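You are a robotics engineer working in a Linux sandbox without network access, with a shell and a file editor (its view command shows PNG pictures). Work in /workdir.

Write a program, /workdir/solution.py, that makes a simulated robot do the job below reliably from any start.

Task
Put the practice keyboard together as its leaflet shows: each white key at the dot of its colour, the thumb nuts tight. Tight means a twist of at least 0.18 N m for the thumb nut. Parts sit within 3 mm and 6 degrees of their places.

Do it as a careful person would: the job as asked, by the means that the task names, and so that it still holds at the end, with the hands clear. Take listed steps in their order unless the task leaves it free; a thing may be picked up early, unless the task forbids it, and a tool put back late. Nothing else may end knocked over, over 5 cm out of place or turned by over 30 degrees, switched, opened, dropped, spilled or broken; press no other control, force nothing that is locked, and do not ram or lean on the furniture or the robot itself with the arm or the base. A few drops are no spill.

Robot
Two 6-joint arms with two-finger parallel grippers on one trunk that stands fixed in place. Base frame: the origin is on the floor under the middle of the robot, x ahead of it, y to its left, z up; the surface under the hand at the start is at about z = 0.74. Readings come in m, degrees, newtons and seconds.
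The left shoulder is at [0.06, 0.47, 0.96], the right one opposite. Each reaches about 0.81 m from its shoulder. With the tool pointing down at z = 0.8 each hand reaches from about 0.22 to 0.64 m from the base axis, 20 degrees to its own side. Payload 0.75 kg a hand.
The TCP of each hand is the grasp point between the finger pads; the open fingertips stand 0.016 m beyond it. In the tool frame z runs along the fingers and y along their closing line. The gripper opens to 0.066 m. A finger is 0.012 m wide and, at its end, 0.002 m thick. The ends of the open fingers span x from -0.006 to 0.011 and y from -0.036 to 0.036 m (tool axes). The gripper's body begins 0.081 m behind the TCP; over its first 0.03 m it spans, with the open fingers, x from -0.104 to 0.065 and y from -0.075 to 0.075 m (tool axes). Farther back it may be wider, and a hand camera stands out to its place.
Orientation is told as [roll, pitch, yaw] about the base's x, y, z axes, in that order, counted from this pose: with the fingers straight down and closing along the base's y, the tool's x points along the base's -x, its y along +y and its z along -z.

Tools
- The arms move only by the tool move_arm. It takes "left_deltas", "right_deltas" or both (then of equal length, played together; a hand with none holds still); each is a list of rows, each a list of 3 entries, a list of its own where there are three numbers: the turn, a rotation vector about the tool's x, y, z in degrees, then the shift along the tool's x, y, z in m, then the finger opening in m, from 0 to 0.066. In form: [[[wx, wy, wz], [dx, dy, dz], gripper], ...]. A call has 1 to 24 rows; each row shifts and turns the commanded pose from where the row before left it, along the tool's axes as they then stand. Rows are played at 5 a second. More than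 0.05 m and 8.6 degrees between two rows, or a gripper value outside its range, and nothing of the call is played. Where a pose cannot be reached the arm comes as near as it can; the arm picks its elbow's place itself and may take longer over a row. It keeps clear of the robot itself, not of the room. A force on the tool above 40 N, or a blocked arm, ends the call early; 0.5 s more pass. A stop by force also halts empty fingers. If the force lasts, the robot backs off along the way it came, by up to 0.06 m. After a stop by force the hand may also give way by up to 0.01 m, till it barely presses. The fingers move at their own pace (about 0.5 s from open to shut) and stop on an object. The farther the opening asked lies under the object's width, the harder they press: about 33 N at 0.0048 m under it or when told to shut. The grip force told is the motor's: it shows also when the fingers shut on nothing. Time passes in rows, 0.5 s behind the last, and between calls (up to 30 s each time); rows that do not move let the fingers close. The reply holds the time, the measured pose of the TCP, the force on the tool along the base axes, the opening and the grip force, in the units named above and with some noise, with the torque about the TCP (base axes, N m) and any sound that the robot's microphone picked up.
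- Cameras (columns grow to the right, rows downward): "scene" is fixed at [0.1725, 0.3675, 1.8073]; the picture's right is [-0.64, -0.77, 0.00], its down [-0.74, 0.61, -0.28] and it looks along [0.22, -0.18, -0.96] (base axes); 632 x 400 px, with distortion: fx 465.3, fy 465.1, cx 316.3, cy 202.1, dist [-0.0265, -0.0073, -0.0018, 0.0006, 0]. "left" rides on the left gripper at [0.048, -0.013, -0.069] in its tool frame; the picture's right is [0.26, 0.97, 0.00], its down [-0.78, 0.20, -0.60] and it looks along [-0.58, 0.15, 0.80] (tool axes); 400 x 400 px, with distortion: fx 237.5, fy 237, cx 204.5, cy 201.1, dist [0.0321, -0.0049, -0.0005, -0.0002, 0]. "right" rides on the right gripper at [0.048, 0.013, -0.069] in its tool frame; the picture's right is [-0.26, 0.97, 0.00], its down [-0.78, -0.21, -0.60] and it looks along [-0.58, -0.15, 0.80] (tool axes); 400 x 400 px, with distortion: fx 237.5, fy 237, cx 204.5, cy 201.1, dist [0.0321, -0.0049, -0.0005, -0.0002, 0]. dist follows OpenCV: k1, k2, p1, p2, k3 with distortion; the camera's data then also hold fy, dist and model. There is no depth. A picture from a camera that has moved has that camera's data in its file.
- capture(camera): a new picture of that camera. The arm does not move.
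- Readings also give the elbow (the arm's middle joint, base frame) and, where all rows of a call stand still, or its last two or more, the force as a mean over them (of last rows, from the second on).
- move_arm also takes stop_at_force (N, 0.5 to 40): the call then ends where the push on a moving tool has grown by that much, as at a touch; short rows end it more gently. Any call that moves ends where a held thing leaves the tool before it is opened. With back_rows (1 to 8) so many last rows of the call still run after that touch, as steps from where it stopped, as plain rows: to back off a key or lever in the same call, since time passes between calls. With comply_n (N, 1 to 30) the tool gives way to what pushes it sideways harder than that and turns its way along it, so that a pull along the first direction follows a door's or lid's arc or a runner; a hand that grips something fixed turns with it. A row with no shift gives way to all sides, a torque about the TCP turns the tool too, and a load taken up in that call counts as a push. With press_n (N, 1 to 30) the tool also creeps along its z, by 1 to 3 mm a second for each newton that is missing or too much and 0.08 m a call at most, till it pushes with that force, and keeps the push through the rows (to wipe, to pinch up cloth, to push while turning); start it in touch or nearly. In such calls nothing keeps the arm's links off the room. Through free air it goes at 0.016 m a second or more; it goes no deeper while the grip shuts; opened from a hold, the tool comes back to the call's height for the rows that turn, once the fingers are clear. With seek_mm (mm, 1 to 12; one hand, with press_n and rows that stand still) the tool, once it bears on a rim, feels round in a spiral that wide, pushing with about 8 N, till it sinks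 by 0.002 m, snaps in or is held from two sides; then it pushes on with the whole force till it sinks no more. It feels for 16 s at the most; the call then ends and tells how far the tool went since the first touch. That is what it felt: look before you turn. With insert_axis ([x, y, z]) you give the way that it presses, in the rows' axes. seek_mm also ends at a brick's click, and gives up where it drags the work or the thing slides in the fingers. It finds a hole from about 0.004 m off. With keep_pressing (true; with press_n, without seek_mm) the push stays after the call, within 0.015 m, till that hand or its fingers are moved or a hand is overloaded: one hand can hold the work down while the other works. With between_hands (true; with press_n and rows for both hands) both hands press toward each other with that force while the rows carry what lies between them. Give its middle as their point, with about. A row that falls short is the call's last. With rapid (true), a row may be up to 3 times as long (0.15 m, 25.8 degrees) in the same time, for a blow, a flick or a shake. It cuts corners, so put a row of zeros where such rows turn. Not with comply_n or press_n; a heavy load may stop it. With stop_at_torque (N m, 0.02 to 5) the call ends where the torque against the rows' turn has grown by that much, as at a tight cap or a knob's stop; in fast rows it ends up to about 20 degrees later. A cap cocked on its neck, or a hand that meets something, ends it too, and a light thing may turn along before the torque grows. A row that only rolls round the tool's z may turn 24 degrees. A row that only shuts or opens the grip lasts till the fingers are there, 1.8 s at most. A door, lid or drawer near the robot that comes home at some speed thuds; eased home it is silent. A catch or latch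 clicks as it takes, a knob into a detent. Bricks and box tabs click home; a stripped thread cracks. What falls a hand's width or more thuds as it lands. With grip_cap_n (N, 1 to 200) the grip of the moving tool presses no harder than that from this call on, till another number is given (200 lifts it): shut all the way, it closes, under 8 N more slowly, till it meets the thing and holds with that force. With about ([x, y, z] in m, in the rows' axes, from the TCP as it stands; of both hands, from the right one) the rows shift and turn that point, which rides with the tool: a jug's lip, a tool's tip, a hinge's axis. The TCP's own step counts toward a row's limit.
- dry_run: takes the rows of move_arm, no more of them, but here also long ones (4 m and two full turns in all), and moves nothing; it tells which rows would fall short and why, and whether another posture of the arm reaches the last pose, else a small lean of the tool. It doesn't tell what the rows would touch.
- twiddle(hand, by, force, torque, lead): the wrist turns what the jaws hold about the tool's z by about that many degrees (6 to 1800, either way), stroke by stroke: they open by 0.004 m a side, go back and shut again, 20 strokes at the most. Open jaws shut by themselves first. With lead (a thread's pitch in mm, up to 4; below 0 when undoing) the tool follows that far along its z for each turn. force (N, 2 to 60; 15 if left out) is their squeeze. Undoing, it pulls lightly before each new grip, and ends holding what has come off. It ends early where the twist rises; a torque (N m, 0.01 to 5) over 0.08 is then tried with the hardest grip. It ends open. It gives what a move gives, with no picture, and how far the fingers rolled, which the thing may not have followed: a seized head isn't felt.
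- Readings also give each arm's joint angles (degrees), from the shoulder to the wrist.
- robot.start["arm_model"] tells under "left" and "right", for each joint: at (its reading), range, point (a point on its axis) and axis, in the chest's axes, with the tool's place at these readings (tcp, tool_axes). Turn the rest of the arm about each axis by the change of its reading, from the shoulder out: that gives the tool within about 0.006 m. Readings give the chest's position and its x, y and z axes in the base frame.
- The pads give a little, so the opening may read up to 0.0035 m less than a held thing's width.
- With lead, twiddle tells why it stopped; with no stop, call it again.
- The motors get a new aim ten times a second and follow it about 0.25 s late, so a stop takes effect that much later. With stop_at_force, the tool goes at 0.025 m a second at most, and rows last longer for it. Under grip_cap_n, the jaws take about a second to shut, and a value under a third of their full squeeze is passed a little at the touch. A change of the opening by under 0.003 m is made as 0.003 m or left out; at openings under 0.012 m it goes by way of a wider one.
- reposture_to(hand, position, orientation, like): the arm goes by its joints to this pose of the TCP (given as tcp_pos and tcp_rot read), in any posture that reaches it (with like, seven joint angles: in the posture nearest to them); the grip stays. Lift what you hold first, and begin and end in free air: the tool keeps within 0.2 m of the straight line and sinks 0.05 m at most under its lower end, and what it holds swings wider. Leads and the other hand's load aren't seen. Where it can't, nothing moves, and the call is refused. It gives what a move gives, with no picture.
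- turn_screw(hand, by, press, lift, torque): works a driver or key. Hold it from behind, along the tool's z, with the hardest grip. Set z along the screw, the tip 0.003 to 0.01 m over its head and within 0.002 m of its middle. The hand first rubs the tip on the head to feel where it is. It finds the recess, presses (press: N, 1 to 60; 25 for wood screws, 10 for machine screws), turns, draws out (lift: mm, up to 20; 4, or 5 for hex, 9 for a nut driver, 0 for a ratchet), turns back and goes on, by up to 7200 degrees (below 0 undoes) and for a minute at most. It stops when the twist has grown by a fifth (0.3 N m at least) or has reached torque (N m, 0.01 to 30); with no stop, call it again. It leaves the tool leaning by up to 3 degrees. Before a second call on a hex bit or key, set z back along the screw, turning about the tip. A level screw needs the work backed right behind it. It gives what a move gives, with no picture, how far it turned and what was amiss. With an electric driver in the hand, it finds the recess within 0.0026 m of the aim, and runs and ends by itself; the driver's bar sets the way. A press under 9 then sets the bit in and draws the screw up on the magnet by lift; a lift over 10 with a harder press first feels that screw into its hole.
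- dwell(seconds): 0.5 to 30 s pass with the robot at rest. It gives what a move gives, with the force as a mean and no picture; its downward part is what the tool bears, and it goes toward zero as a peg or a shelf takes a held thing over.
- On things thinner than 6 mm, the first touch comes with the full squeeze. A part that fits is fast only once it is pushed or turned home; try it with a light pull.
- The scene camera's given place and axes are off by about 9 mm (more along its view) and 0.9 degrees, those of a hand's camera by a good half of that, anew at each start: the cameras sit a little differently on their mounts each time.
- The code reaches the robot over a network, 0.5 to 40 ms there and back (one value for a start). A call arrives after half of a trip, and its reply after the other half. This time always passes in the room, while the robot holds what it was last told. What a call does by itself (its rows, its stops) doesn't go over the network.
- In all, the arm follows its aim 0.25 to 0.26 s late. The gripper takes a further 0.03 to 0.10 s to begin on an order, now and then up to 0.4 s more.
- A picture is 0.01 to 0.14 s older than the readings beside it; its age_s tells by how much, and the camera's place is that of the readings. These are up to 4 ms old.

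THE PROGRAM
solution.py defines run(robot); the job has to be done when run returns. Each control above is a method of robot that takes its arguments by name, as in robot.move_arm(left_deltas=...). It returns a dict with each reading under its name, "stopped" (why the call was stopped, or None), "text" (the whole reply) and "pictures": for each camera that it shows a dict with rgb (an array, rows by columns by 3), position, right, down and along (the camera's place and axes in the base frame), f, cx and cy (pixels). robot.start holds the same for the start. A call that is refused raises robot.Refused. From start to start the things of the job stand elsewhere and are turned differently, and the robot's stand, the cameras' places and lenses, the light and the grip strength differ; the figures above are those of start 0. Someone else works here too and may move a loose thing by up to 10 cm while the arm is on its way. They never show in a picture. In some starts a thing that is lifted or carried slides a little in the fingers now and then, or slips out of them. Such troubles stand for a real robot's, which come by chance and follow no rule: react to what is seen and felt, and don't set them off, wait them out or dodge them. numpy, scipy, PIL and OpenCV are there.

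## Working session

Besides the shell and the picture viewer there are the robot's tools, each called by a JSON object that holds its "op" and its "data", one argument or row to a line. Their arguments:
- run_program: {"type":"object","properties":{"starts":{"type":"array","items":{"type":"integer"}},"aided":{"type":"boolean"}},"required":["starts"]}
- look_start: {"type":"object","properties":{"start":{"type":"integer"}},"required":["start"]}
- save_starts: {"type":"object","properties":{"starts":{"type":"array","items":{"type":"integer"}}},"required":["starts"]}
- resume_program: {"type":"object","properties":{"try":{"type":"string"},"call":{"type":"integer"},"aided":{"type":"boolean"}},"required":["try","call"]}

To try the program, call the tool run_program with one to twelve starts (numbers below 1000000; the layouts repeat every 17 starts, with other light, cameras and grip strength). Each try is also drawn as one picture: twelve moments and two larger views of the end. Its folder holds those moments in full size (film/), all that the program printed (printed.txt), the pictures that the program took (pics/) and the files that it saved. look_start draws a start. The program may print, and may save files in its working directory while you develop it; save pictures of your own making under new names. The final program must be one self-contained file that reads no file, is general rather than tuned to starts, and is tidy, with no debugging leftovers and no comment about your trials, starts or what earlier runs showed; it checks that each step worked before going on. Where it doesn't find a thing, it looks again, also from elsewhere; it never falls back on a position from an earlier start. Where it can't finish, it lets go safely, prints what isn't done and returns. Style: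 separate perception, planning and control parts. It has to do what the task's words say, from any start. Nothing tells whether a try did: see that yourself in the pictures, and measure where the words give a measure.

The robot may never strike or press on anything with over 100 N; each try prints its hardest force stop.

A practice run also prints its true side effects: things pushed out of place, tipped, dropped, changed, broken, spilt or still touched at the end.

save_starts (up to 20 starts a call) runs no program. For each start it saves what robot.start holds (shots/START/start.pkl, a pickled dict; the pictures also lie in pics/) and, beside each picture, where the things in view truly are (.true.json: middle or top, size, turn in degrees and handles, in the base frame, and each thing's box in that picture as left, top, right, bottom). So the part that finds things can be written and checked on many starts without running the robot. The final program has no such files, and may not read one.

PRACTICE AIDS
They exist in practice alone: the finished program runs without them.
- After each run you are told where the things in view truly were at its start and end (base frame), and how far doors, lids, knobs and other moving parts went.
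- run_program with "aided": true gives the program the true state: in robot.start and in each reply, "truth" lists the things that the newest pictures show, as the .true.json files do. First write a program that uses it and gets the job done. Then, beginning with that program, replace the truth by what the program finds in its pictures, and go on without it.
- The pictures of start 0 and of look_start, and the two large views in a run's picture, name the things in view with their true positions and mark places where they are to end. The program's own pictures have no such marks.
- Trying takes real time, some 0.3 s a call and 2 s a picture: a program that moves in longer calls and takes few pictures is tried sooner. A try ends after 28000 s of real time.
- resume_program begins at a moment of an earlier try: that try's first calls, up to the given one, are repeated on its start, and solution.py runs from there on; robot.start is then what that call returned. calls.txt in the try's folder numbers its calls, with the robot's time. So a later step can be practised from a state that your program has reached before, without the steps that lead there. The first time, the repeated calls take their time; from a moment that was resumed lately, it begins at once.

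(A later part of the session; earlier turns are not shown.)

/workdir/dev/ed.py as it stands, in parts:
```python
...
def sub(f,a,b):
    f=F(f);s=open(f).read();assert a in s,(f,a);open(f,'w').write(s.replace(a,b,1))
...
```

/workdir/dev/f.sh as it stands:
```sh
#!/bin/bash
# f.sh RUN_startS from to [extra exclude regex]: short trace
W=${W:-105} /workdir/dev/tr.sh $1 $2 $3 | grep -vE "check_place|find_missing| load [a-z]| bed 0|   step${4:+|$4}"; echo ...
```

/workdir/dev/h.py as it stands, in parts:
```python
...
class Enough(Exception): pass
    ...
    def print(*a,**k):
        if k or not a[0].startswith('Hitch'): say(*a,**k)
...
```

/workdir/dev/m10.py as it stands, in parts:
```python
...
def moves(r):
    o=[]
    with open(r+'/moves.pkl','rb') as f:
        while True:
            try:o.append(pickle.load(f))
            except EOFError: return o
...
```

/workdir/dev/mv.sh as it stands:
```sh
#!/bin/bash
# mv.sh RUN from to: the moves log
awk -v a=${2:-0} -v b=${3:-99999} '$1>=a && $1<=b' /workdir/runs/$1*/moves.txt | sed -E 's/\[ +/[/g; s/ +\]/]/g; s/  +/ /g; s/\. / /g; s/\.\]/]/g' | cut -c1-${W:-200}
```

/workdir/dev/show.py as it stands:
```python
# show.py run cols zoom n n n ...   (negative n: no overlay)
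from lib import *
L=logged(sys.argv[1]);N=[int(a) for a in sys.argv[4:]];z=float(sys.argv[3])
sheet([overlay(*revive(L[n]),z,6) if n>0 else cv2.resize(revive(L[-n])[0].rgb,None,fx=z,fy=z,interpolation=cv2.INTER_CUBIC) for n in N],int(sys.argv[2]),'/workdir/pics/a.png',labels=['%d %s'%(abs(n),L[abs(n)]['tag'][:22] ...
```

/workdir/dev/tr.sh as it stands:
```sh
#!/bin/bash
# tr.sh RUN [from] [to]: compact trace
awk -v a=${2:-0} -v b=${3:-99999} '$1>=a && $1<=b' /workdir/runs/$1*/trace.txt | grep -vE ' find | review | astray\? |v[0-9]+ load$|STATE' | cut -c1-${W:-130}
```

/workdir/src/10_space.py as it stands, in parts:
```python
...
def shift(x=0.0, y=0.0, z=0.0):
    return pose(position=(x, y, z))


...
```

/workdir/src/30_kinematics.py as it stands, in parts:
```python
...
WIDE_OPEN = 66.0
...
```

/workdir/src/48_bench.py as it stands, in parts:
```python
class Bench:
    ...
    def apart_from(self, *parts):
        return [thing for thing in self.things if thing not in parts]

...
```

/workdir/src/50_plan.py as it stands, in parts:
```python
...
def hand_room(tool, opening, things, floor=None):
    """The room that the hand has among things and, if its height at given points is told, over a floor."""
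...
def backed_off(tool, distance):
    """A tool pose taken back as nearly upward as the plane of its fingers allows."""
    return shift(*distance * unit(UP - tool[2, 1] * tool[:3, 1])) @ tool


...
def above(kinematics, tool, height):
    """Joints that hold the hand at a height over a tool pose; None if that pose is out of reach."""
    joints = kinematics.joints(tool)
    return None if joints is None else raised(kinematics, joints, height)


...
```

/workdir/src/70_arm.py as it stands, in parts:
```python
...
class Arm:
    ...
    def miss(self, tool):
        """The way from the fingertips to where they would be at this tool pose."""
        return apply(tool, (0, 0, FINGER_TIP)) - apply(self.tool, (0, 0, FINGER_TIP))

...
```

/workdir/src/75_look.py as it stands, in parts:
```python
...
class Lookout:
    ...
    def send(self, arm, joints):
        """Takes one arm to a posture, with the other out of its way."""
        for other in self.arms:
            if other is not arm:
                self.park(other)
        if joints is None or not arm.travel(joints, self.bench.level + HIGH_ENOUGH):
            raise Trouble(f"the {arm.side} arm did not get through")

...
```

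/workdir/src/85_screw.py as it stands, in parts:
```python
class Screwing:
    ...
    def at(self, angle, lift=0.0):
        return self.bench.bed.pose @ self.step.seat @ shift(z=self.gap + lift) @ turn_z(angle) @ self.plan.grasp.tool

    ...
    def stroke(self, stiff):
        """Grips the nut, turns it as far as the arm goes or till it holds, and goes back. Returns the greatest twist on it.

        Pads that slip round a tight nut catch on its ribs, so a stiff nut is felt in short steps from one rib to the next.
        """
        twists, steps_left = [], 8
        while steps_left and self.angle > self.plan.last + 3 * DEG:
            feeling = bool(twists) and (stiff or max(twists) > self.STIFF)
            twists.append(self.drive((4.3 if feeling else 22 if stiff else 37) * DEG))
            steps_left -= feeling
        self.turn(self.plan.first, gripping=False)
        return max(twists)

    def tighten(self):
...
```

```bash
cd /workdir; cat src/75_look.py
```

```text
# ======================================================================
# Control: looking around
# ======================================================================

class Trouble(Exception):
    """A step didn't work out as it should."""


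class Lookout:
    """Takes the hands to where they are needed, one at a time, and keeps the bench up to date from their cameras."""

    def __init__(self, arms, bench):
        self.arms, self.bench = arms, bench

    def park(self, arm):
        if np.abs(arm.joints - arm.parked).max() > 8 * DEG:
            arm.travel(arm.parked, self.bench.level + HIGH_ENOUGH)

    def send(self, arm, joints):
        """Takes one arm to a posture, with the other out of its way."""
        for other in self.arms:
            if other is not arm:
                self.park(other)
        if joints is None or not arm.travel(joints, self.bench.level + HIGH_ENOUGH):
            raise Trouble(f"the {arm.side} arm did not get through")

    def look_at(self, arm, target, distances, used=()):
        """A view of a target from a good place; None if the arm has none, or has its hand full."""
        directions = [unit(target - view.pose[:3, 3]) for view in used]
        joints, _ = best_vantage(arm.kinematics, arm.joints, np.array(target), self.bench.level, distances, directions)
        if joints is None or arm.held:
            return None
        arm.opening = WIDE_OPEN
        self.send(arm, joints)
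        return arm.picture()

    def look_over(self, place, count, distance):
        """Up to so many views of a place from different sides, by the nearest empty hand that can take them."""
        views = []
        for arm in sorted(self.arms, key=lambda arm: np.linalg.norm(arm.kinematics.shoulder - place)):
            while len(views) < count and (view := self.look_at(arm, place, (distance, distance + 50), views)):
                views.append(view)
        return views

    def scan(self, arm, offset=0):
        """Views of the arm's half of the table."""
        side = np.sign(arm.kinematics.shoulder[1])
        rows = [(x, side * (y - offset), self.bench.level)
                for k, y in enumerate((560, 400, 230, 60)[int(side < 0):]) for x in (320, 510)[::(-1) ** k]]
        return [view for view in (self.look_at(arm, target, (270,)) for target in rows) if view]

    def survey(self):
        """Finds the bed, learns each arm's errors from many looks at it, and finds the parts."""
        bench, views, locked = self.bench, [], []
        for arm in self.arms:
            views += self.scan(arm)
        for arm in self.arms[::-1]:
            views += self._study_bed(arm, views, locked)
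        for view in views:
            view.pose = view.pose if view in locked else view.kinematics.camera(view.joints)
            view.hide_fingers(WIDE_OPEN, 9)
        bench.outline_mat(views)
        find_parts(views, bench)
        self._refine(views)
        find_parts(views, bench)

    def _first_lock(self, views):
        """One of these views that shows the bed well, set in the bed's world."""
        for view in sorted(views, key=lambda view: -surface_odds(view)[..., SURFACES.index("walnut")].sum())[:6]:
            view.hide_fingers(WIDE_OPEN, 16)
            bed = find_bed(view, self.bench.level)
            if bed:
                self.bench.bed = self.bench.bed or bed
                view.pose = self.bench.bed.pose @ inverse(bed.pose) @ view.pose
                return view
        return None

    def _study_bed(self, arm, earlier, locked):
        """Takes varied views of the bed and calibrates the arm on them. Adds those that show the bed to `locked`."""
        bench, side = self.bench, np.sign(arm.kinematics.shoulder[1])
        for other in [None] + self.arms:
            if not bench.bed:
                self._first_lock(self.scan(other, 85) if other else earlier)
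        if not bench.bed:
            raise Trouble("the key bed is nowhere to be seen")
        target = apply(bench.bed.pose, (-25, 0, BED_TOP))
        target[1] = side * max(side * target[1] + 25, -50)
        views = []
        for joints in varied_vantages(arm.kinematics, [target], bench.level, 8)[::-1 if arm.joints[5] > 0 else 1]:
            self.send(arm, joints)
            views.append(arm.picture())
        waiting = [view for view in views + earlier if view.kinematics is arm.kinematics]
        own = [self._first_lock(waiting)]
        if own[0] is None:
            raise Trouble(f"the {arm.side} camera does not find the key bed")
        waiting.remove(own[0])
        arm.gain /= colour_excess(own, bench.bed)
        calibrate(locked + own, [bench.bed])
        while waiting:
            view = min(waiting, key=lambda view: min(np.abs(view.joints - known.joints).sum() for known in own))
            waiting.remove(view)
            view.pose = arm.kinematics.camera(view.joints)
            view.hide_fingers(WIDE_OPEN, 16)
            if lock(view, [bench.bed], 10 if len(own) < 4 else 5, 4) > LOCKED:
                own.append(view)
                if len(own) < 5:
                    calibrate(locked + own, [bench.bed])
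        locked += own
        calibrate(locked, [bench.bed])
        arm.gain /= colour_excess(own, bench.bed)
        trace("calibrated", arm.side, len(own), arm.kinematics.errors.round(2), arm.gain.round(2))
        return views

    def _refine(self, views):
        """Calibrates once more, with the parts that lie flat on the mat as further landmarks."""
        bench = self.bench
        flat = [part for part in bench.loose if part.pose[2, 2] > 0.997 and abs(apply(part.pose, part.shape.middle * (1, 0, 0))[2] - bench.level) < 4]
        for part in flat:
            middle = part.shape.middle * (1, 1, 0)
            part.pose = shift(*part.middle[:2], bench.level) @ turn_z(heading(part.pose)) @ shift(*-middle)
        landmarks = [bench.bed] + flat
        for reach in (6, 3):
            calibrate(views, landmarks, reach)
        for view in views:
            view.hide_fingers(WIDE_OPEN)
        trace("refined", [arm.kinematics.errors.round(2) for arm in self.arms], np.std([slack(v).moved / [1, 1, 1, DEG, DEG, DEG] for v in views], 0).round(2))

    def check_bed(self):
        """Finds out where the bed is now. Returns a view of it, or None."""
        for aside in (0, -90, 90):
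            for view in self.look_over(apply(self.bench.bed.pose, (-15, aside, KEY_SEAT)), 1, 270):
                found = follow_bed(view, self.bench)
                trace_view(view, [self.bench.bed] + self.bench.fitted, "check_bed %s %s" % (found, brief(self.bench.bed.pose)))
                if found:
                    return view
        return None

    def check_place(self, place, again=True):
        """Looks closely at the loose parts around a place, and once more where that leaves a doubt."""
        views = self.look_over(np.r_[place[:2], min(place[2], self.bench.level + 40)], 3, 240)
        hints = review(views, self.bench)
        trace_views(views, self.bench.loose, "check_place %s" % self.bench.missing())
        if again and hints:
            self.check_place(hints[0], again=False)

    def find_missing(self):
        """Searches the bed and the whole table for as long as a part is missing."""
        if self.bench.missing():
            self.check_place(self.bench.bed.middle)
        for offset, arm in itertools.product((85, 0), self.arms):
            if self.bench.missing():
                views = self.scan(arm, offset)
                hints = review(views, self.bench)
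                trace_views(views, self.bench.loose, "find_missing %s" % self.bench.missing())
                for place in hints:
                    self.check_place(place, again=False)

    def astray(self, view):
        """The fitted parts that a view of the bed does not show in their seats."""
        bench, found = self.bench, []
        for part in bench.fitted:
            seen = Part(part.name, part.pose)
            if clearest_views([view], seen, 1, least=0.4):
                rating = rate([view], seen, bench.apart_from(part), (7, 3), resting([seen], 1.0, 0.8, lift=1.5, tilt=0.5))
                trace("astray?", part.name, round(rating, 2), round(misfit(seen, part.pose), 1))
                if rating < 0.3 or misfit(seen, part.pose) > 5:
                    found.append(part)
        return found

    def sight_part(self, arm, part):
        """Looks at a loose part from where the hand is. Returns whether it lies about where it was believed to."""
        view = arm.picture()
        rating = rate_along([view], part, self.bench.apart_from(part))
        trace_view(view, [part], "part %s %.2f" % (part.name, rating))
        return rating > (0.22 if part.on_edge else 0.35 if self.bench.perched(part) else LIKELY[part.kind] - 0.04)

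    def sight_offer(self, taker, giver):
        """Measures, from one hand, where the other holds its part."""
        view, part = taker.picture(), giver.held
        points = hand_points(round(giver.width))[0]
        for portion in (points[:, 2] < -60, (points[:, 2] > -75) & (points[:, 1] > 0), (points[:, 2] > -75) & (points[:, 1] < 0)):
            view.blank(view.free, apply(giver.tool, points[portion]), 5)
        rating = rate_aloft(view, part, giver.tool)
        trace_view(view, [part], "offer %.2f %s" % (rating, brief(inverse(giver.tool @ giver.hold) @ part.pose)))
        if rating < 0.3:
            raise Trouble(f"the {part.name} has slipped")

    def fit_load(self, arm, view, holds=()):
        """Tries ways in which the part may sit in the fingers, and keeps the best. Returns whether any of them fits."""
        part, pad, best = arm.held, shift(PAD_MIDDLE, 0, 10), (0.0, arm.hold)
        slides = [pad @ shift(x, 0, z) @ turn_y(pitch * DEG) @ inverse(pad) @ arm.hold
                  for x, z in ((0, 0), (0, 5), (7, 0), (-7, 0)) for pitch in (0, -6, 6, -13, 13, -21, 21)]
        for hold in [arm.hold, *holds, *slides[1:]]:
            part.pose = arm.tool @ hold
            support = fit_edges([view], [part], [in_hand(part, arm.tool, 1.5)], reaches=(12, 6, 3), spacing=4)[part]
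            rating = support.rating + 0.06 * (hold is arm.hold)
            best = max(best, (rating, inverse(arm.tool) @ part.pose), key=lambda entry: entry[0])
            if rating > 0.76:
                break
        trace("load", part.name, round(best[0], 2), brief(best[1] @ inverse(arm.hold)), arm.width)
        arm.hold = best[1]
        part.pose = arm.tool @ arm.hold
        trace_view(view, [part], "load")
        return best[0] > 0.39

    def sight_load(self, arm, holds=()):
        """Measures how the part sits in the fingers."""
        if not arm.holding or not self.fit_load(arm, arm.picture(), holds):
            raise Trouble(f"the {arm.held.name} has slipped")
        if arm.errand.final and arm.width > arm.errand.grasp.width + 1.2:
            raise Trouble(f"the {arm.held.name} sits askew in the fingers")

    def sight_bed(self, arm, first=False):
        """Measures where the hand and its load are over the bed."""
        part, bench = arm.held, self.bench
        if not arm.holding:
            raise Trouble(f"the {part.name} has slipped")
        view = arm.picture()
        if not self.fit_load(arm, view):
            raise Trouble(f"the {part.name} has slipped")
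        if first:
            close_in(view, bench, [part])
            arm.trust(view)
        stand_ins, plays = ([], []) if part.kind in ("key", "sharp") else bench.stand_ins()
        landmarks, camera = [bench.bed] + stand_ins, slack(view, [part])
        freedoms = [camera, in_hand(part, arm.tool, 0.5), bench.sliding(stand_ins, 1.5 if first else 0.6)] + plays
        support = fit_edges([view], landmarks + [part], freedoms, [] if stand_ins else bench.fitted, (5, 3), 6 if stand_ins else 4)
        found = pooled([support[landmark] for landmark in landmarks])
        trace_view(view, [bench.bed, part] + (stand_ins or bench.fitted), "bed %.2f all %.2f %d load %.2f %s" % (support[bench.bed].share, *found[:2], support[part].rating, (camera.moved / [1, 1, 1, DEG, DEG, DEG]).round(1)))
        if found.share < (0.41 if first else 0.25):
            raise Trouble("the key bed is not where it was")
        arm.trust(view)
        arm.hold = inverse(arm.tool) @ part.pose

    def sight_seated(self, arm, part, seat):
        """Measures, from two sides, a part that was let go over its seat. Returns how far it is off; infinite if unseen."""
        bench, middle, views, rated = self.bench, shift(*part.shape.middle), [arm.picture()], []
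        views += filter(None, [self.look_at(arm, part.middle, (190, 230, 270), views)])
        stand_ins, plays = bench.stand_ins()
        fit_edges(views, [bench.bed] + stand_ins, [slack(view) for view in views] + plays + [bench.sliding(stand_ins, 1.0)], [part], (8, 3), 7)
        for lift, pitch in ((0, 0), (5, 0), (11, 0), (18, 0), (9, 5), (9, -5), (25, 0), (25, 5), (20, -12)):
            part.pose = bench.bed.pose @ shift(z=lift) @ seat @ middle @ turn_y(pitch * DEG) @ inverse(middle)
            rating = rate(views, part, [bench.bed] + stand_ins, (6, 3), resting([part], 0.9, 0.7, lift=2.5, tilt=0.9))
            off = misfit(part, bench.bed.pose @ seat)
            rated.append((rating - 0.006 * min(off, 8), off, part.pose))
            if rating > 0.6 and off < 1.8:
                break
        rating, off, part.pose = max(rated, key=lambda entry: entry[0])
        trace("seated", [np.round(entry[:2], 2).tolist() for entry in rated[:3]], round(rating, 2), brief(inverse(bench.bed.pose @ seat @ middle) @ part.pose @ middle))
        trace_views(views, [bench.bed] + stand_ins + [part], "seated")
        return off if rating > 0.4 else np.inf

    def sight_nut(self, arm, nut, felt=False):
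        """Measures where the hand is over a nut on its stud, and how high the nut is.

        Glare can hide most of a nut's outline, so less of it will do when the fingers have just felt the nut.
        """
        bench, view = self.bench, arm.picture()
        on_stud = inverse(bench.bed.pose) @ nut.pose
        close_in(view, bench)
        freedoms = [slack(view), bench.sliding([], 1.0), resting([nut], 0.3, 0.1, lift=2, tilt=0.3)]
        support = fit_edges([view], [bench.bed] + bench.fitted, freedoms, reaches=(9, 5, 3), spacing=6)
        trace_view(view, [bench.bed] + bench.fitted, "nut %.2f all %.2f %s" % (support[nut].share, pooled(support.values()).share, brief(inverse(self.bench.bed.pose) @ nut.pose)))
        seen = pooled(support.values()).share > 0.42 and support[nut].share > (0.15 if felt else 0.33)
        if seen:
            on_stud[2, 3] = nut.pose[2, 3] - bench.level
        nut.pose = bench.bed.pose @ on_stud
        if not seen:
            raise Trouble("the nut is not where it was")
        arm.trust(view)
```

```bash
cd /workdir; cat dev/ed.py; python3 - <<'E'
import re,glob
for f in sorted(glob.glob('runs/03[345]_start*/moves.txt')):
    for l in open(f):
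        m=re.search(r'miss \[([^\]]*)\]',l)
        v=[float(x) for x in m.group(1).split()]
        if ' T ' not in l and (v[2]<-12) : print(f[5:17],l[:22].strip(),v,l.split('] [')[-2][:30] if 0 else l[l.index('miss'):].strip()[:70])
E
```

```text
import glob
def F(f): return f if '/' in f else glob.glob('/workdir/src/%s*.py'%f)[0]
def sub(f,a,b):
    f=F(f);s=open(f).read();assert a in s,(f,a);open(f,'w').write(s.replace(a,b,1))
def span(f,a,z,b):
    f=F(f);s=open(f).read();i=s.index(a);j=s.index(z,i+1) if z else len(s);open(f,'w').write(s[:i]+b+s[j:])
def add(f,b): open(F(f),'a').write(b)
033_start106 149 l 9  False  q [-59 [-6.3, -27.6, -19.0] miss [ -6.3 -27.6 -19. ] [1.4, -2.9, 0.2] [-0.02, 0.09, 0.01] 0.0
033_start106 151 l 2  True  q [-59. [-2.0, 2.4, -14.2] miss [ -2.    2.4 -14.2] [2.1, -3.5, -3.6] [0.1, -0.08, 0.05] 7.9
033_start108 677 l 12  True  q [-37 [-1.4, 1.3, -12.4] miss [ -1.4   1.3 -12.4] [-0.2, 0.5, -4.5] [-0.15, -0.18, -0.01] 8.1
033_start108 693 l 13  True  q [-36 [-2.3, 2.0, -14.9] miss [ -2.3   2.  -14.9] [3.1, -2.2, -3.0] [-0.03, -0.1, -0.01] 8.1
033_start109 314 l 10  False  q [-6 [34.0, 118.1, -18.0] miss [ 34.  118.1 -18. ] [-2.0, 5.5, -1.1] [-0.14, -0.09, -0.04] 0.0
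033_start109 316 l 2  True  q [-62. [-1.3, 3.4, -16.6] miss [ -1.3   3.4 -16.6] [-1.2, 1.5, -5.4] [-0.19, -0.09, -0.07] 8.0
033_start109 386 r 11  False  q [ [-70.2, 109.8, -15.6] miss [-70.2 109.8 -15.6] [-1.4, -2.3, -0.4] [0.06, -0.04, 0.04] 0.0
033_start109 388 r 3  True  q [  49 [-1.8, -2.7, -14.0] miss [ -1.8  -2.7 -14. ] [-0.4, 0.5, -4.9] [0.16, -0.15, 0.15] 8.0
033_start109 447 r 6  True  q [ 69. [-2.4, -2.4, -18.8] miss [ -2.4  -2.4 -18.8] [-0.1, -1.8, -4.7] [0.15, -0.06, 0.22] 8.0
034_start208 641 r 13  True  q [ 60 [-0.1, -0.8, -12.5] miss [ -0.1  -0.8 -12.5] [-8.6, -16.3, -3.8] [0.22, -0.06, 0.06] 65.9
034_start209 136 l 6  True SURPRISE [-2.0, -0.2, -13.3] miss [ -2.   -0.2 -13.3] [-16.1, 13.1, 25.1] [0.3, 0.15, 0.03] 21.8
034_start209 156 l 7  True SURPRISE [-2.6, 0.8, -16.3] miss [ -2.6   0.8 -16.3] [-17.5, 15.6, 28.9] [0.4, 0.28, 0.06] 28.9
034_start209 175 l 7  True SURPRISE [-1.4, -0.3, -15.1] miss [ -1.4  -0.3 -15.1] [-18.2, 16.3, 29.9] [0.49, 0.52, -0.03] 28.9
034_start209 195 l 6  True SURPRISE [-2.9, -0.9, -14.5] miss [ -2.9  -0.9 -14.5] [-14.8, 15.2, 25.7] [0.29, 0.42, -0.15] 19.5
034_start212 659 l 3  False  q [-54 [0.9, -2.2, -17.7] miss [  0.9  -2.2 -17.7] [1.5, -0.8, 3.0] [0.09, 0.15, -0.1] 48.0
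034_start212 686 l 3  False  q [-57 [-0.1, -0.9, -16.6] miss [ -0.1  -0.9 -16.6] [1.1, -1.5, 3.4] [0.19, 0.06, -0.08] 48.0
034_start214 635 l 14  False  q [-4 [-1.3, 0.8, -43.7] miss [ -1.3   0.8 -43.7] [2.9, -1.9, 3.4] [0.12, 0.09, -0.07] 65.9
034_start214 652 l 17  False  q [-4 [-2.7, 2.5, -51.3] miss [ -2.7   2.5 -51.3] [2.1, -1.6, 3.6] [0.02, 0.09, -0.11] 65.9
034_start214 862 l 17  False  q [-5 [-1.0, 2.0, -44.3] miss [ -1.    2.  -44.3] [0.9, -1.5, 2.9] [0.09, 0.12, -0.16] 65.5
034_start214 886 r 31  False  q [ [-1.1, -1.5, -18.8] miss [ -1.1  -1.5 -18.8] [2.2, -2.7, 10.5] [0.06, 0.23, 0.2] 65.2
034_start214 907 l 36  False  q [-3 [-4.0, 1.2, -50.0] miss [ -4.    1.2 -50. ] [1.1, -1.8, 3.5] [0.07, 0.15, -0.11] 65.5
034_start214 917 l 12  False  q [-5 [-2.3, 0.8, -46.6] miss [ -2.3   0.8 -46.6] [1.7, -2.0, 3.2] [0.14, 0.09, -0.13] 65.5
034_start214 933 l 15  False  q [-4 [-2.2, 2.1, -40.7] miss [ -2.2   2.1 -40.7] [1.4, -1.5, 3.9] [0.13, 0.12, -0.06] 65.5
034_start215 156 l 17  True  q [-67 [-1.5, 2.5, -16.3] miss [ -1.5   2.5 -16.3] [-2.3, 6.3, -4.4] [-0.16, -0.14, -0.02] 8.1
034_start215 977 r 20  True SURPRIS [-2.9, -2.4, -18.4] miss [ -2.9  -2.4 -18.4] [-13.0, -10.6, -1.4] [0.1, -0.22, -0.05] 40.3
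034_start216 347 l 17  True  q [ -6 [-2.2, 0.6, -12.8] miss [ -2.2   0.6 -12.8] [0.8, 0.0, -5.5] [-0.19, -0.08, 0.05] 8.0
034_start218 380 r 18  True  q [  2 [-1.7, -1.0, -12.1] miss [ -1.7  -1.  -12.1] [0.9, 1.1, -5.6] [0.09, -0.21, 0.01] 8.1
034_start218 658 l 3  True  q [ -60 [-1.0, 1.8, -13.2] miss [ -1.    1.8 -13.2] [-0.8, 0.8, -4.5] [-0.17, -0.04, 0.03] 8.1
035_start221 191 l 24  True SURPRIS [-5.2, 3.2, -22.0] miss [ -5.2   3.2 -22. ] [-7.9, 6.8, 35.0] [-1.16, 0.53, -0.62] 66.1
035_start221 194 l 7  False SURPRIS [-7.1, 17.3, -49.6] miss [ -7.1  17.3 -49.6] [-2.0, 0.5, -0.3] [0.02, -0.17, 0.0] 37.6
035_start222 640 r 9  True  q [ 36. [-0.4, -0.1, -15.6] miss [ -0.4  -0.1 -15.6] [-12.4, -7.8, -3.5] [0.04, -0.17, -0.09] 66.1
035_start228 281 l 18  True  q [-65 [-0.4, 2.4, -15.6] miss [ -0.4   2.4 -15.6] [-0.4, 1.2, -4.8] [-0.14, -0.09, -0.04] 8.0
035_start228 635 l 3  True  q [ -42 [-2.6, 1.5, -15.4] miss [ -2.6   1.5 -15.4] [-0.8, 1.5, -4.7] [-0.17, -0.16, 0.06] 8.0
035_start235 343 l 17  True  q [ -5 [-0.6, 2.3, -14.6] miss [ -0.6   2.3 -14.6] [-0.8, -0.5, -6.2] [-0.16, -0.08, 0.08] 8.1
035_start235 673 l 1  True SURPRISE [-4.1, 3.3, -22.8] miss [ -4.1   3.3 -22.8] [-4.0, 4.0, 1.3] [0.01, 0.01, 0.03] 40.0
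035_start235 1034 r 18  True  q [ 2 [-0.9, -0.9, -12.2] miss [ -0.9  -0.9 -12.2] [-13.6, -5.7, -0.9] [-0.03, -0.07, -0.05] 40.
```

```bash
cd /workdir; python3 - <<'E'
import sys;sys.path.insert(0,'dev')
from ed import *
sub('80','''        arm.opening = WIDE_OPEN
        self.lookout.send(arm, above(arm.kinematics, backed_off(part.pose @ grip, 36), 14))
''','''        near, others, arm.opening = backed_off(part.pose @ grip, 36), self.bench.apart_from(part), WIDE_OPEN
        height = next((up for up in (14, 28, 42) if hand_room(shift(z=up) @ near, WIDE_OPEN, others) > 5), 56)
        self.lookout.send(arm, above(arm.kinematics, near, height))
''')
sub('85','''            steps_left -= feeling
''','''            steps_left -= feeling
            if feeling and max(twists) > self.TIGHT and np.linalg.norm(self.arm.miss(self.at(self.angle))[:2]) > 3.5:
                break
''')
E
dev/f.sh 035_start221 1040 1175 | cut -c1-150
```

```text
1040 1948s   turn 4 0.21 0.26 24.8 [-0.7  1.  -0. ]
1041 1948s   turn 4 0.15 0.2 25.0 [-0.1  0.6 -0.1]
1042 1950s   turn 4 0.15 0.2 25.0 [-0.1  0.7 -0.1]
1043 1950s   turn 4 0.08 0.13 25.0 [-0.5  1.   0. ]
1044 1951s   turn 4 0.1 0.15 24.8 [-0.3  1.   0.1]
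1045 1952s   turn 4 0.03 0.08 24.7 [0.5 0.3 0.3]
1046 1954s   turn 4 0.22 0.27 24.5 [0.2 0.6 0.4]
1047 1954s   turn 4 0.22 0.27 24.7 [0.2 1.2 0.1]
1049 1957s v330 nut 0.73 all 0.61 (50.2 97.8 68.9 | -0.0 -0.1 -0.0)
1049 1957s stroke 0.22 gap 0.43
1050 1960s   turn 22 0.17 0.22 24.7 [-0.6  0.9 -0.2]
1051 1960s   turn 4 0.28 0.33 24.7 [-0.5  0.9 -0. ]
1052 1961s   turn 4 0.24 0.29 24.8 [-0.6  1.  -0.3]
1053 1962s   turn 4 0.12 0.17 25.0 [-0.4  1.2 -0.2]
1054 1963s   turn 4 0.14 0.19 25.0 [-0.4  1.2  0. ]
1055 1964s   turn 4 0.04 0.09 24.8 [0.  0.9 0.1]
1056 1965s   turn 4 0.08 0.13 24.7 [0.2 0.7 0.4]
1057 1966s   turn 4 0.16 0.21 24.7 [0.2 0.8 0.5]
1058 1967s   turn 4 0.27 0.32 24.7 [0.2 0.7 0.6]
1060 1970s v331 nut 0.79 all 0.60 (50.4 97.9 68.7 | -0.0 -0.0 -0.0)
1060 1970s stroke 0.28 gap 0.24
1061 1972s STEP nut nut left False False 8.7 (-3.9 -10.8 15.5 | 135.5 68.3 -161.5)
1063 1981s v332 part nut 0.72
1068 1988s HITCH fit the fingers do not get down to the nut
1072 1996s v333 check_bed True (426.9 181.3 749.3 | 0.0 0.0 -0.0)
1078 2007s STEP nut nut left False False 6.8 (-5.6 -9.9 15.8 | 180.0 74.0 -119.6)
1081 2018s v337 part nut 0.70
1086 2025s HITCH fit the fingers do not get down to the nut
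1090 2033s v338 check_bed True (427.4 182.0 749.3 | 0.0 0.0 -0.0)
1096 2044s SHOVE nut left (425.1 20.2 760.3 | -92.3 29.6 30.9) (450.6 6.0 760.3 | -92.3 29.6 30.9)
1114 2086s stray? nut 0.81 (428.4 17.1 759.3 | 0.0 0.0 0.0)
1114 2086s stray 0.74 nut (434.9 16.3 760.6 | -100.4 59.1 44.8)
1114 2086s STEP nut nut left False False 5.3 (-9.8 -5.8 16.9 | 180.0 69.3 -149.5)
1116 2101s v345 part nut 0.67
1121 2108s HITCH fit the fingers do not get down to the nut
1125 2117s v346 check_bed True (426.5 182.3 749.3 | 0.0 0.0 0.0)
1131 2126s STEP nut nut left False False 5.3 (-9.8 -5.8 17.0 | 180.0 69.2 -149.5)
1133 2135s v350 part nut 0.71
1138 2142s HITCH fit the fingers do not get down to the nut
1142 2150s v351 check_bed True (426.1 182.5 749.3 | 0.0 0.0 0.0)
1148 2160s SHOVE nut left (439.7 12.0 760.7 | -100.1 59.1 42.8) (446.2 -16.6 760.7 | -100.1 59.1 42.8)
1165 2203s STEP nut nut left False False 6.5 (-11.2 -6.6 9.3 | 180.0 -77.1 30.5)
1167 2212s v358 part nut 0.66
1172 2218s gripped 24.7 [ 0.8 -0.7  0.6] 22.4
...
```

```bash
cd /workdir; dev/mv.sh 035_start221 1062 1068 | cut -c1-220; dev/mv.sh 035_start221 1080 1086 | cut -c1-220;  dev/mv.sh 035_start221 1115 1121 | cut -c1-220; cd dev; python3 show.py 035_start221 2 1.3 332 337 345 358
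```

```text
1062 l 20 True q [-47 40 77 -13 46 -153] dq [0 0.45 0.28 -0.1 -0.72 0.15] err [-0.09 -0.08 0.11 -0.13 -0.07 -0.22] miss [1 0.6 -0.3] [0.8, -1.1, 2.9] [0.16, 0.11, -0.02] 65.5
1065 l 3 True q [-47 43 78 -13 43 -151] dq [0.04 0.43 0 -0.15 -0.38 0.45] err [-0.05 0.28 0.07 0.01 0.3 -0.37] miss [2 -1.2 3.4] [-7.5, 8.1, 2.0] [0.07, 0.19, 0.01] 43.6
1066 l 6 True q [-47 45 78 -14 40 -150] dq [0 0.15 -0 -0.04 -0.18 0.07] err [-0.25 -0.52 0.01 0.01 -0.17 0.14] miss [0.3 3 -5.2] [-5.1, 2.8, 7.1] [0.29, -0.01, -0.03] 43.4
1067 l 2 True q [-47 45 78 -14 40 -150] dq [0.08 0.17 -0.01 -0 0.06 -0.05] err [-0.26 -0.5 -0.01 0.01 -0.17 0.13] miss [0.3 3.1 -5.1] [-4.8, 2.5, 8.3] [0.35, -0.25, -0.14] 43.6
1068 l 2 True q [-47 45 78 -14 40 -149] dq [0.08 0.16 0 -0 0.06 -0.04] err [-0.2 -0.47 -0.07 -0.22 -0.04 0.54] miss [0.4 3.1 -5.1] [-6.4, 3.5, 7.8] [0.17, -0.32, 0.0] 43.4
1080 l 24 True q [-48 40 78 -7 44 -170] dq [0 0.45 0.28 -0.04 -0.73 0.06] err [0.18 0.21 -0.2 -0.2 0.16 0.33] miss [-1.1 -0.7 1] [1.7, -2.3, 4.0] [0.17, 0.09, -0.05] 66.1
1083 l 3 True q [-49 42 79 -7 41 -171] dq [-0.04 0.38 0.1 0.02 -0.48 -0.1] err [-0 -0.08 0.02 -0.05 0.31 -0.01] miss [0.8 -0.5 -0.4] [0.7, -0.5, 3.1] [0.14, 0.16, -0.03] 32.0
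1084 l 7 True q [-49 44 79 -7 38 -170] dq [0 0.14 -0 -0.01 -0.15 0.01] err [-0.14 -0.54 -0.63 -0.01 0.62 0.36] miss [-1.1 3.7 -8.1] [-6.2, 4.5, 9.7] [0.53, -0.03, -0.02] 31.5
1085 l 3 True q [-49 44 79 -7 37 -170] dq [0.02 0.1 0.11 0 -0.11 -0.06] err [-0.17 -0.39 -0.61 -0.16 -0.05 0.21] miss [-1.9 5.2 -7.3] [1.1, -3.3, 7.3] [0.49, -0.04, -0.04] 31.7
1086 l 3 True q [-49 44 79 -7 37 -170] dq [0.03 0.07 0.1 0.03 0.01 -0.04] err [-0.18 -0.37 -0.57 -0.05 -0.11 0.49] miss [-1.9 5 -6.9] [-3.3, 0.2, 7.2] [0.25, -0.23, -0.03] 31.3
1115 l 20 True q [-52 39 81 10 35 154] dq [0 0.5 0.24 0.19 -0.72 -0.25] err [0.17 0.25 -0.26 -0.34 0.08 0.69] miss [-1.2 -0.2 1.2] [1.4, -1.5, 2.9] [0.12, 0.18, 0.04] 66.1
1118 l 3 True q [-52 42 82 9 31 155] dq [0.03 0.39 0.13 -0.17 -0.59 0.45] err [0.02 0.09 -0.07 0.02 -0.11 -0.19] miss [-0.4 0.3 0.4] [1.5, -0.6, 3.9] [0.19, 0.07, 0.04] 32.0
1119 l 6 True q [-52 44 82 11 28 153] dq [-0 0.17 -0 0.07 -0.16 -0.07] err [-0.26 -0.45 -0.28 0.53 0.08 -0.26] miss [-0.6 3.6 -6.2] [-5.2, 4.3, 8.8] [0.56, 0.16, 0.07] 31.7
1120 l 2 True q [-52 44 82 11 27 154] dq [0.09 0.15 0.09 -0.17 -0.03 0.09] err [-0.24 -0.38 -0.18 0.4 -0.46 0.14] miss [-0.8 4.4 -5.6] [1.2, -4.7, 8.2] [0.52, 0.07, 0.04] 31.5
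1121 l 2 True q [-52 44 82 11 27 154] dq [0.08 0.13 0.06 -0.13 0.15 -0.05] err [-0.23 -0.39 -0.09 0.24 -0.55 0.64] miss [-0.5 4.3 -5.3] [-0.1, -2.3, 7.8] [0.41, -0.02, -0.19] 31.3
```

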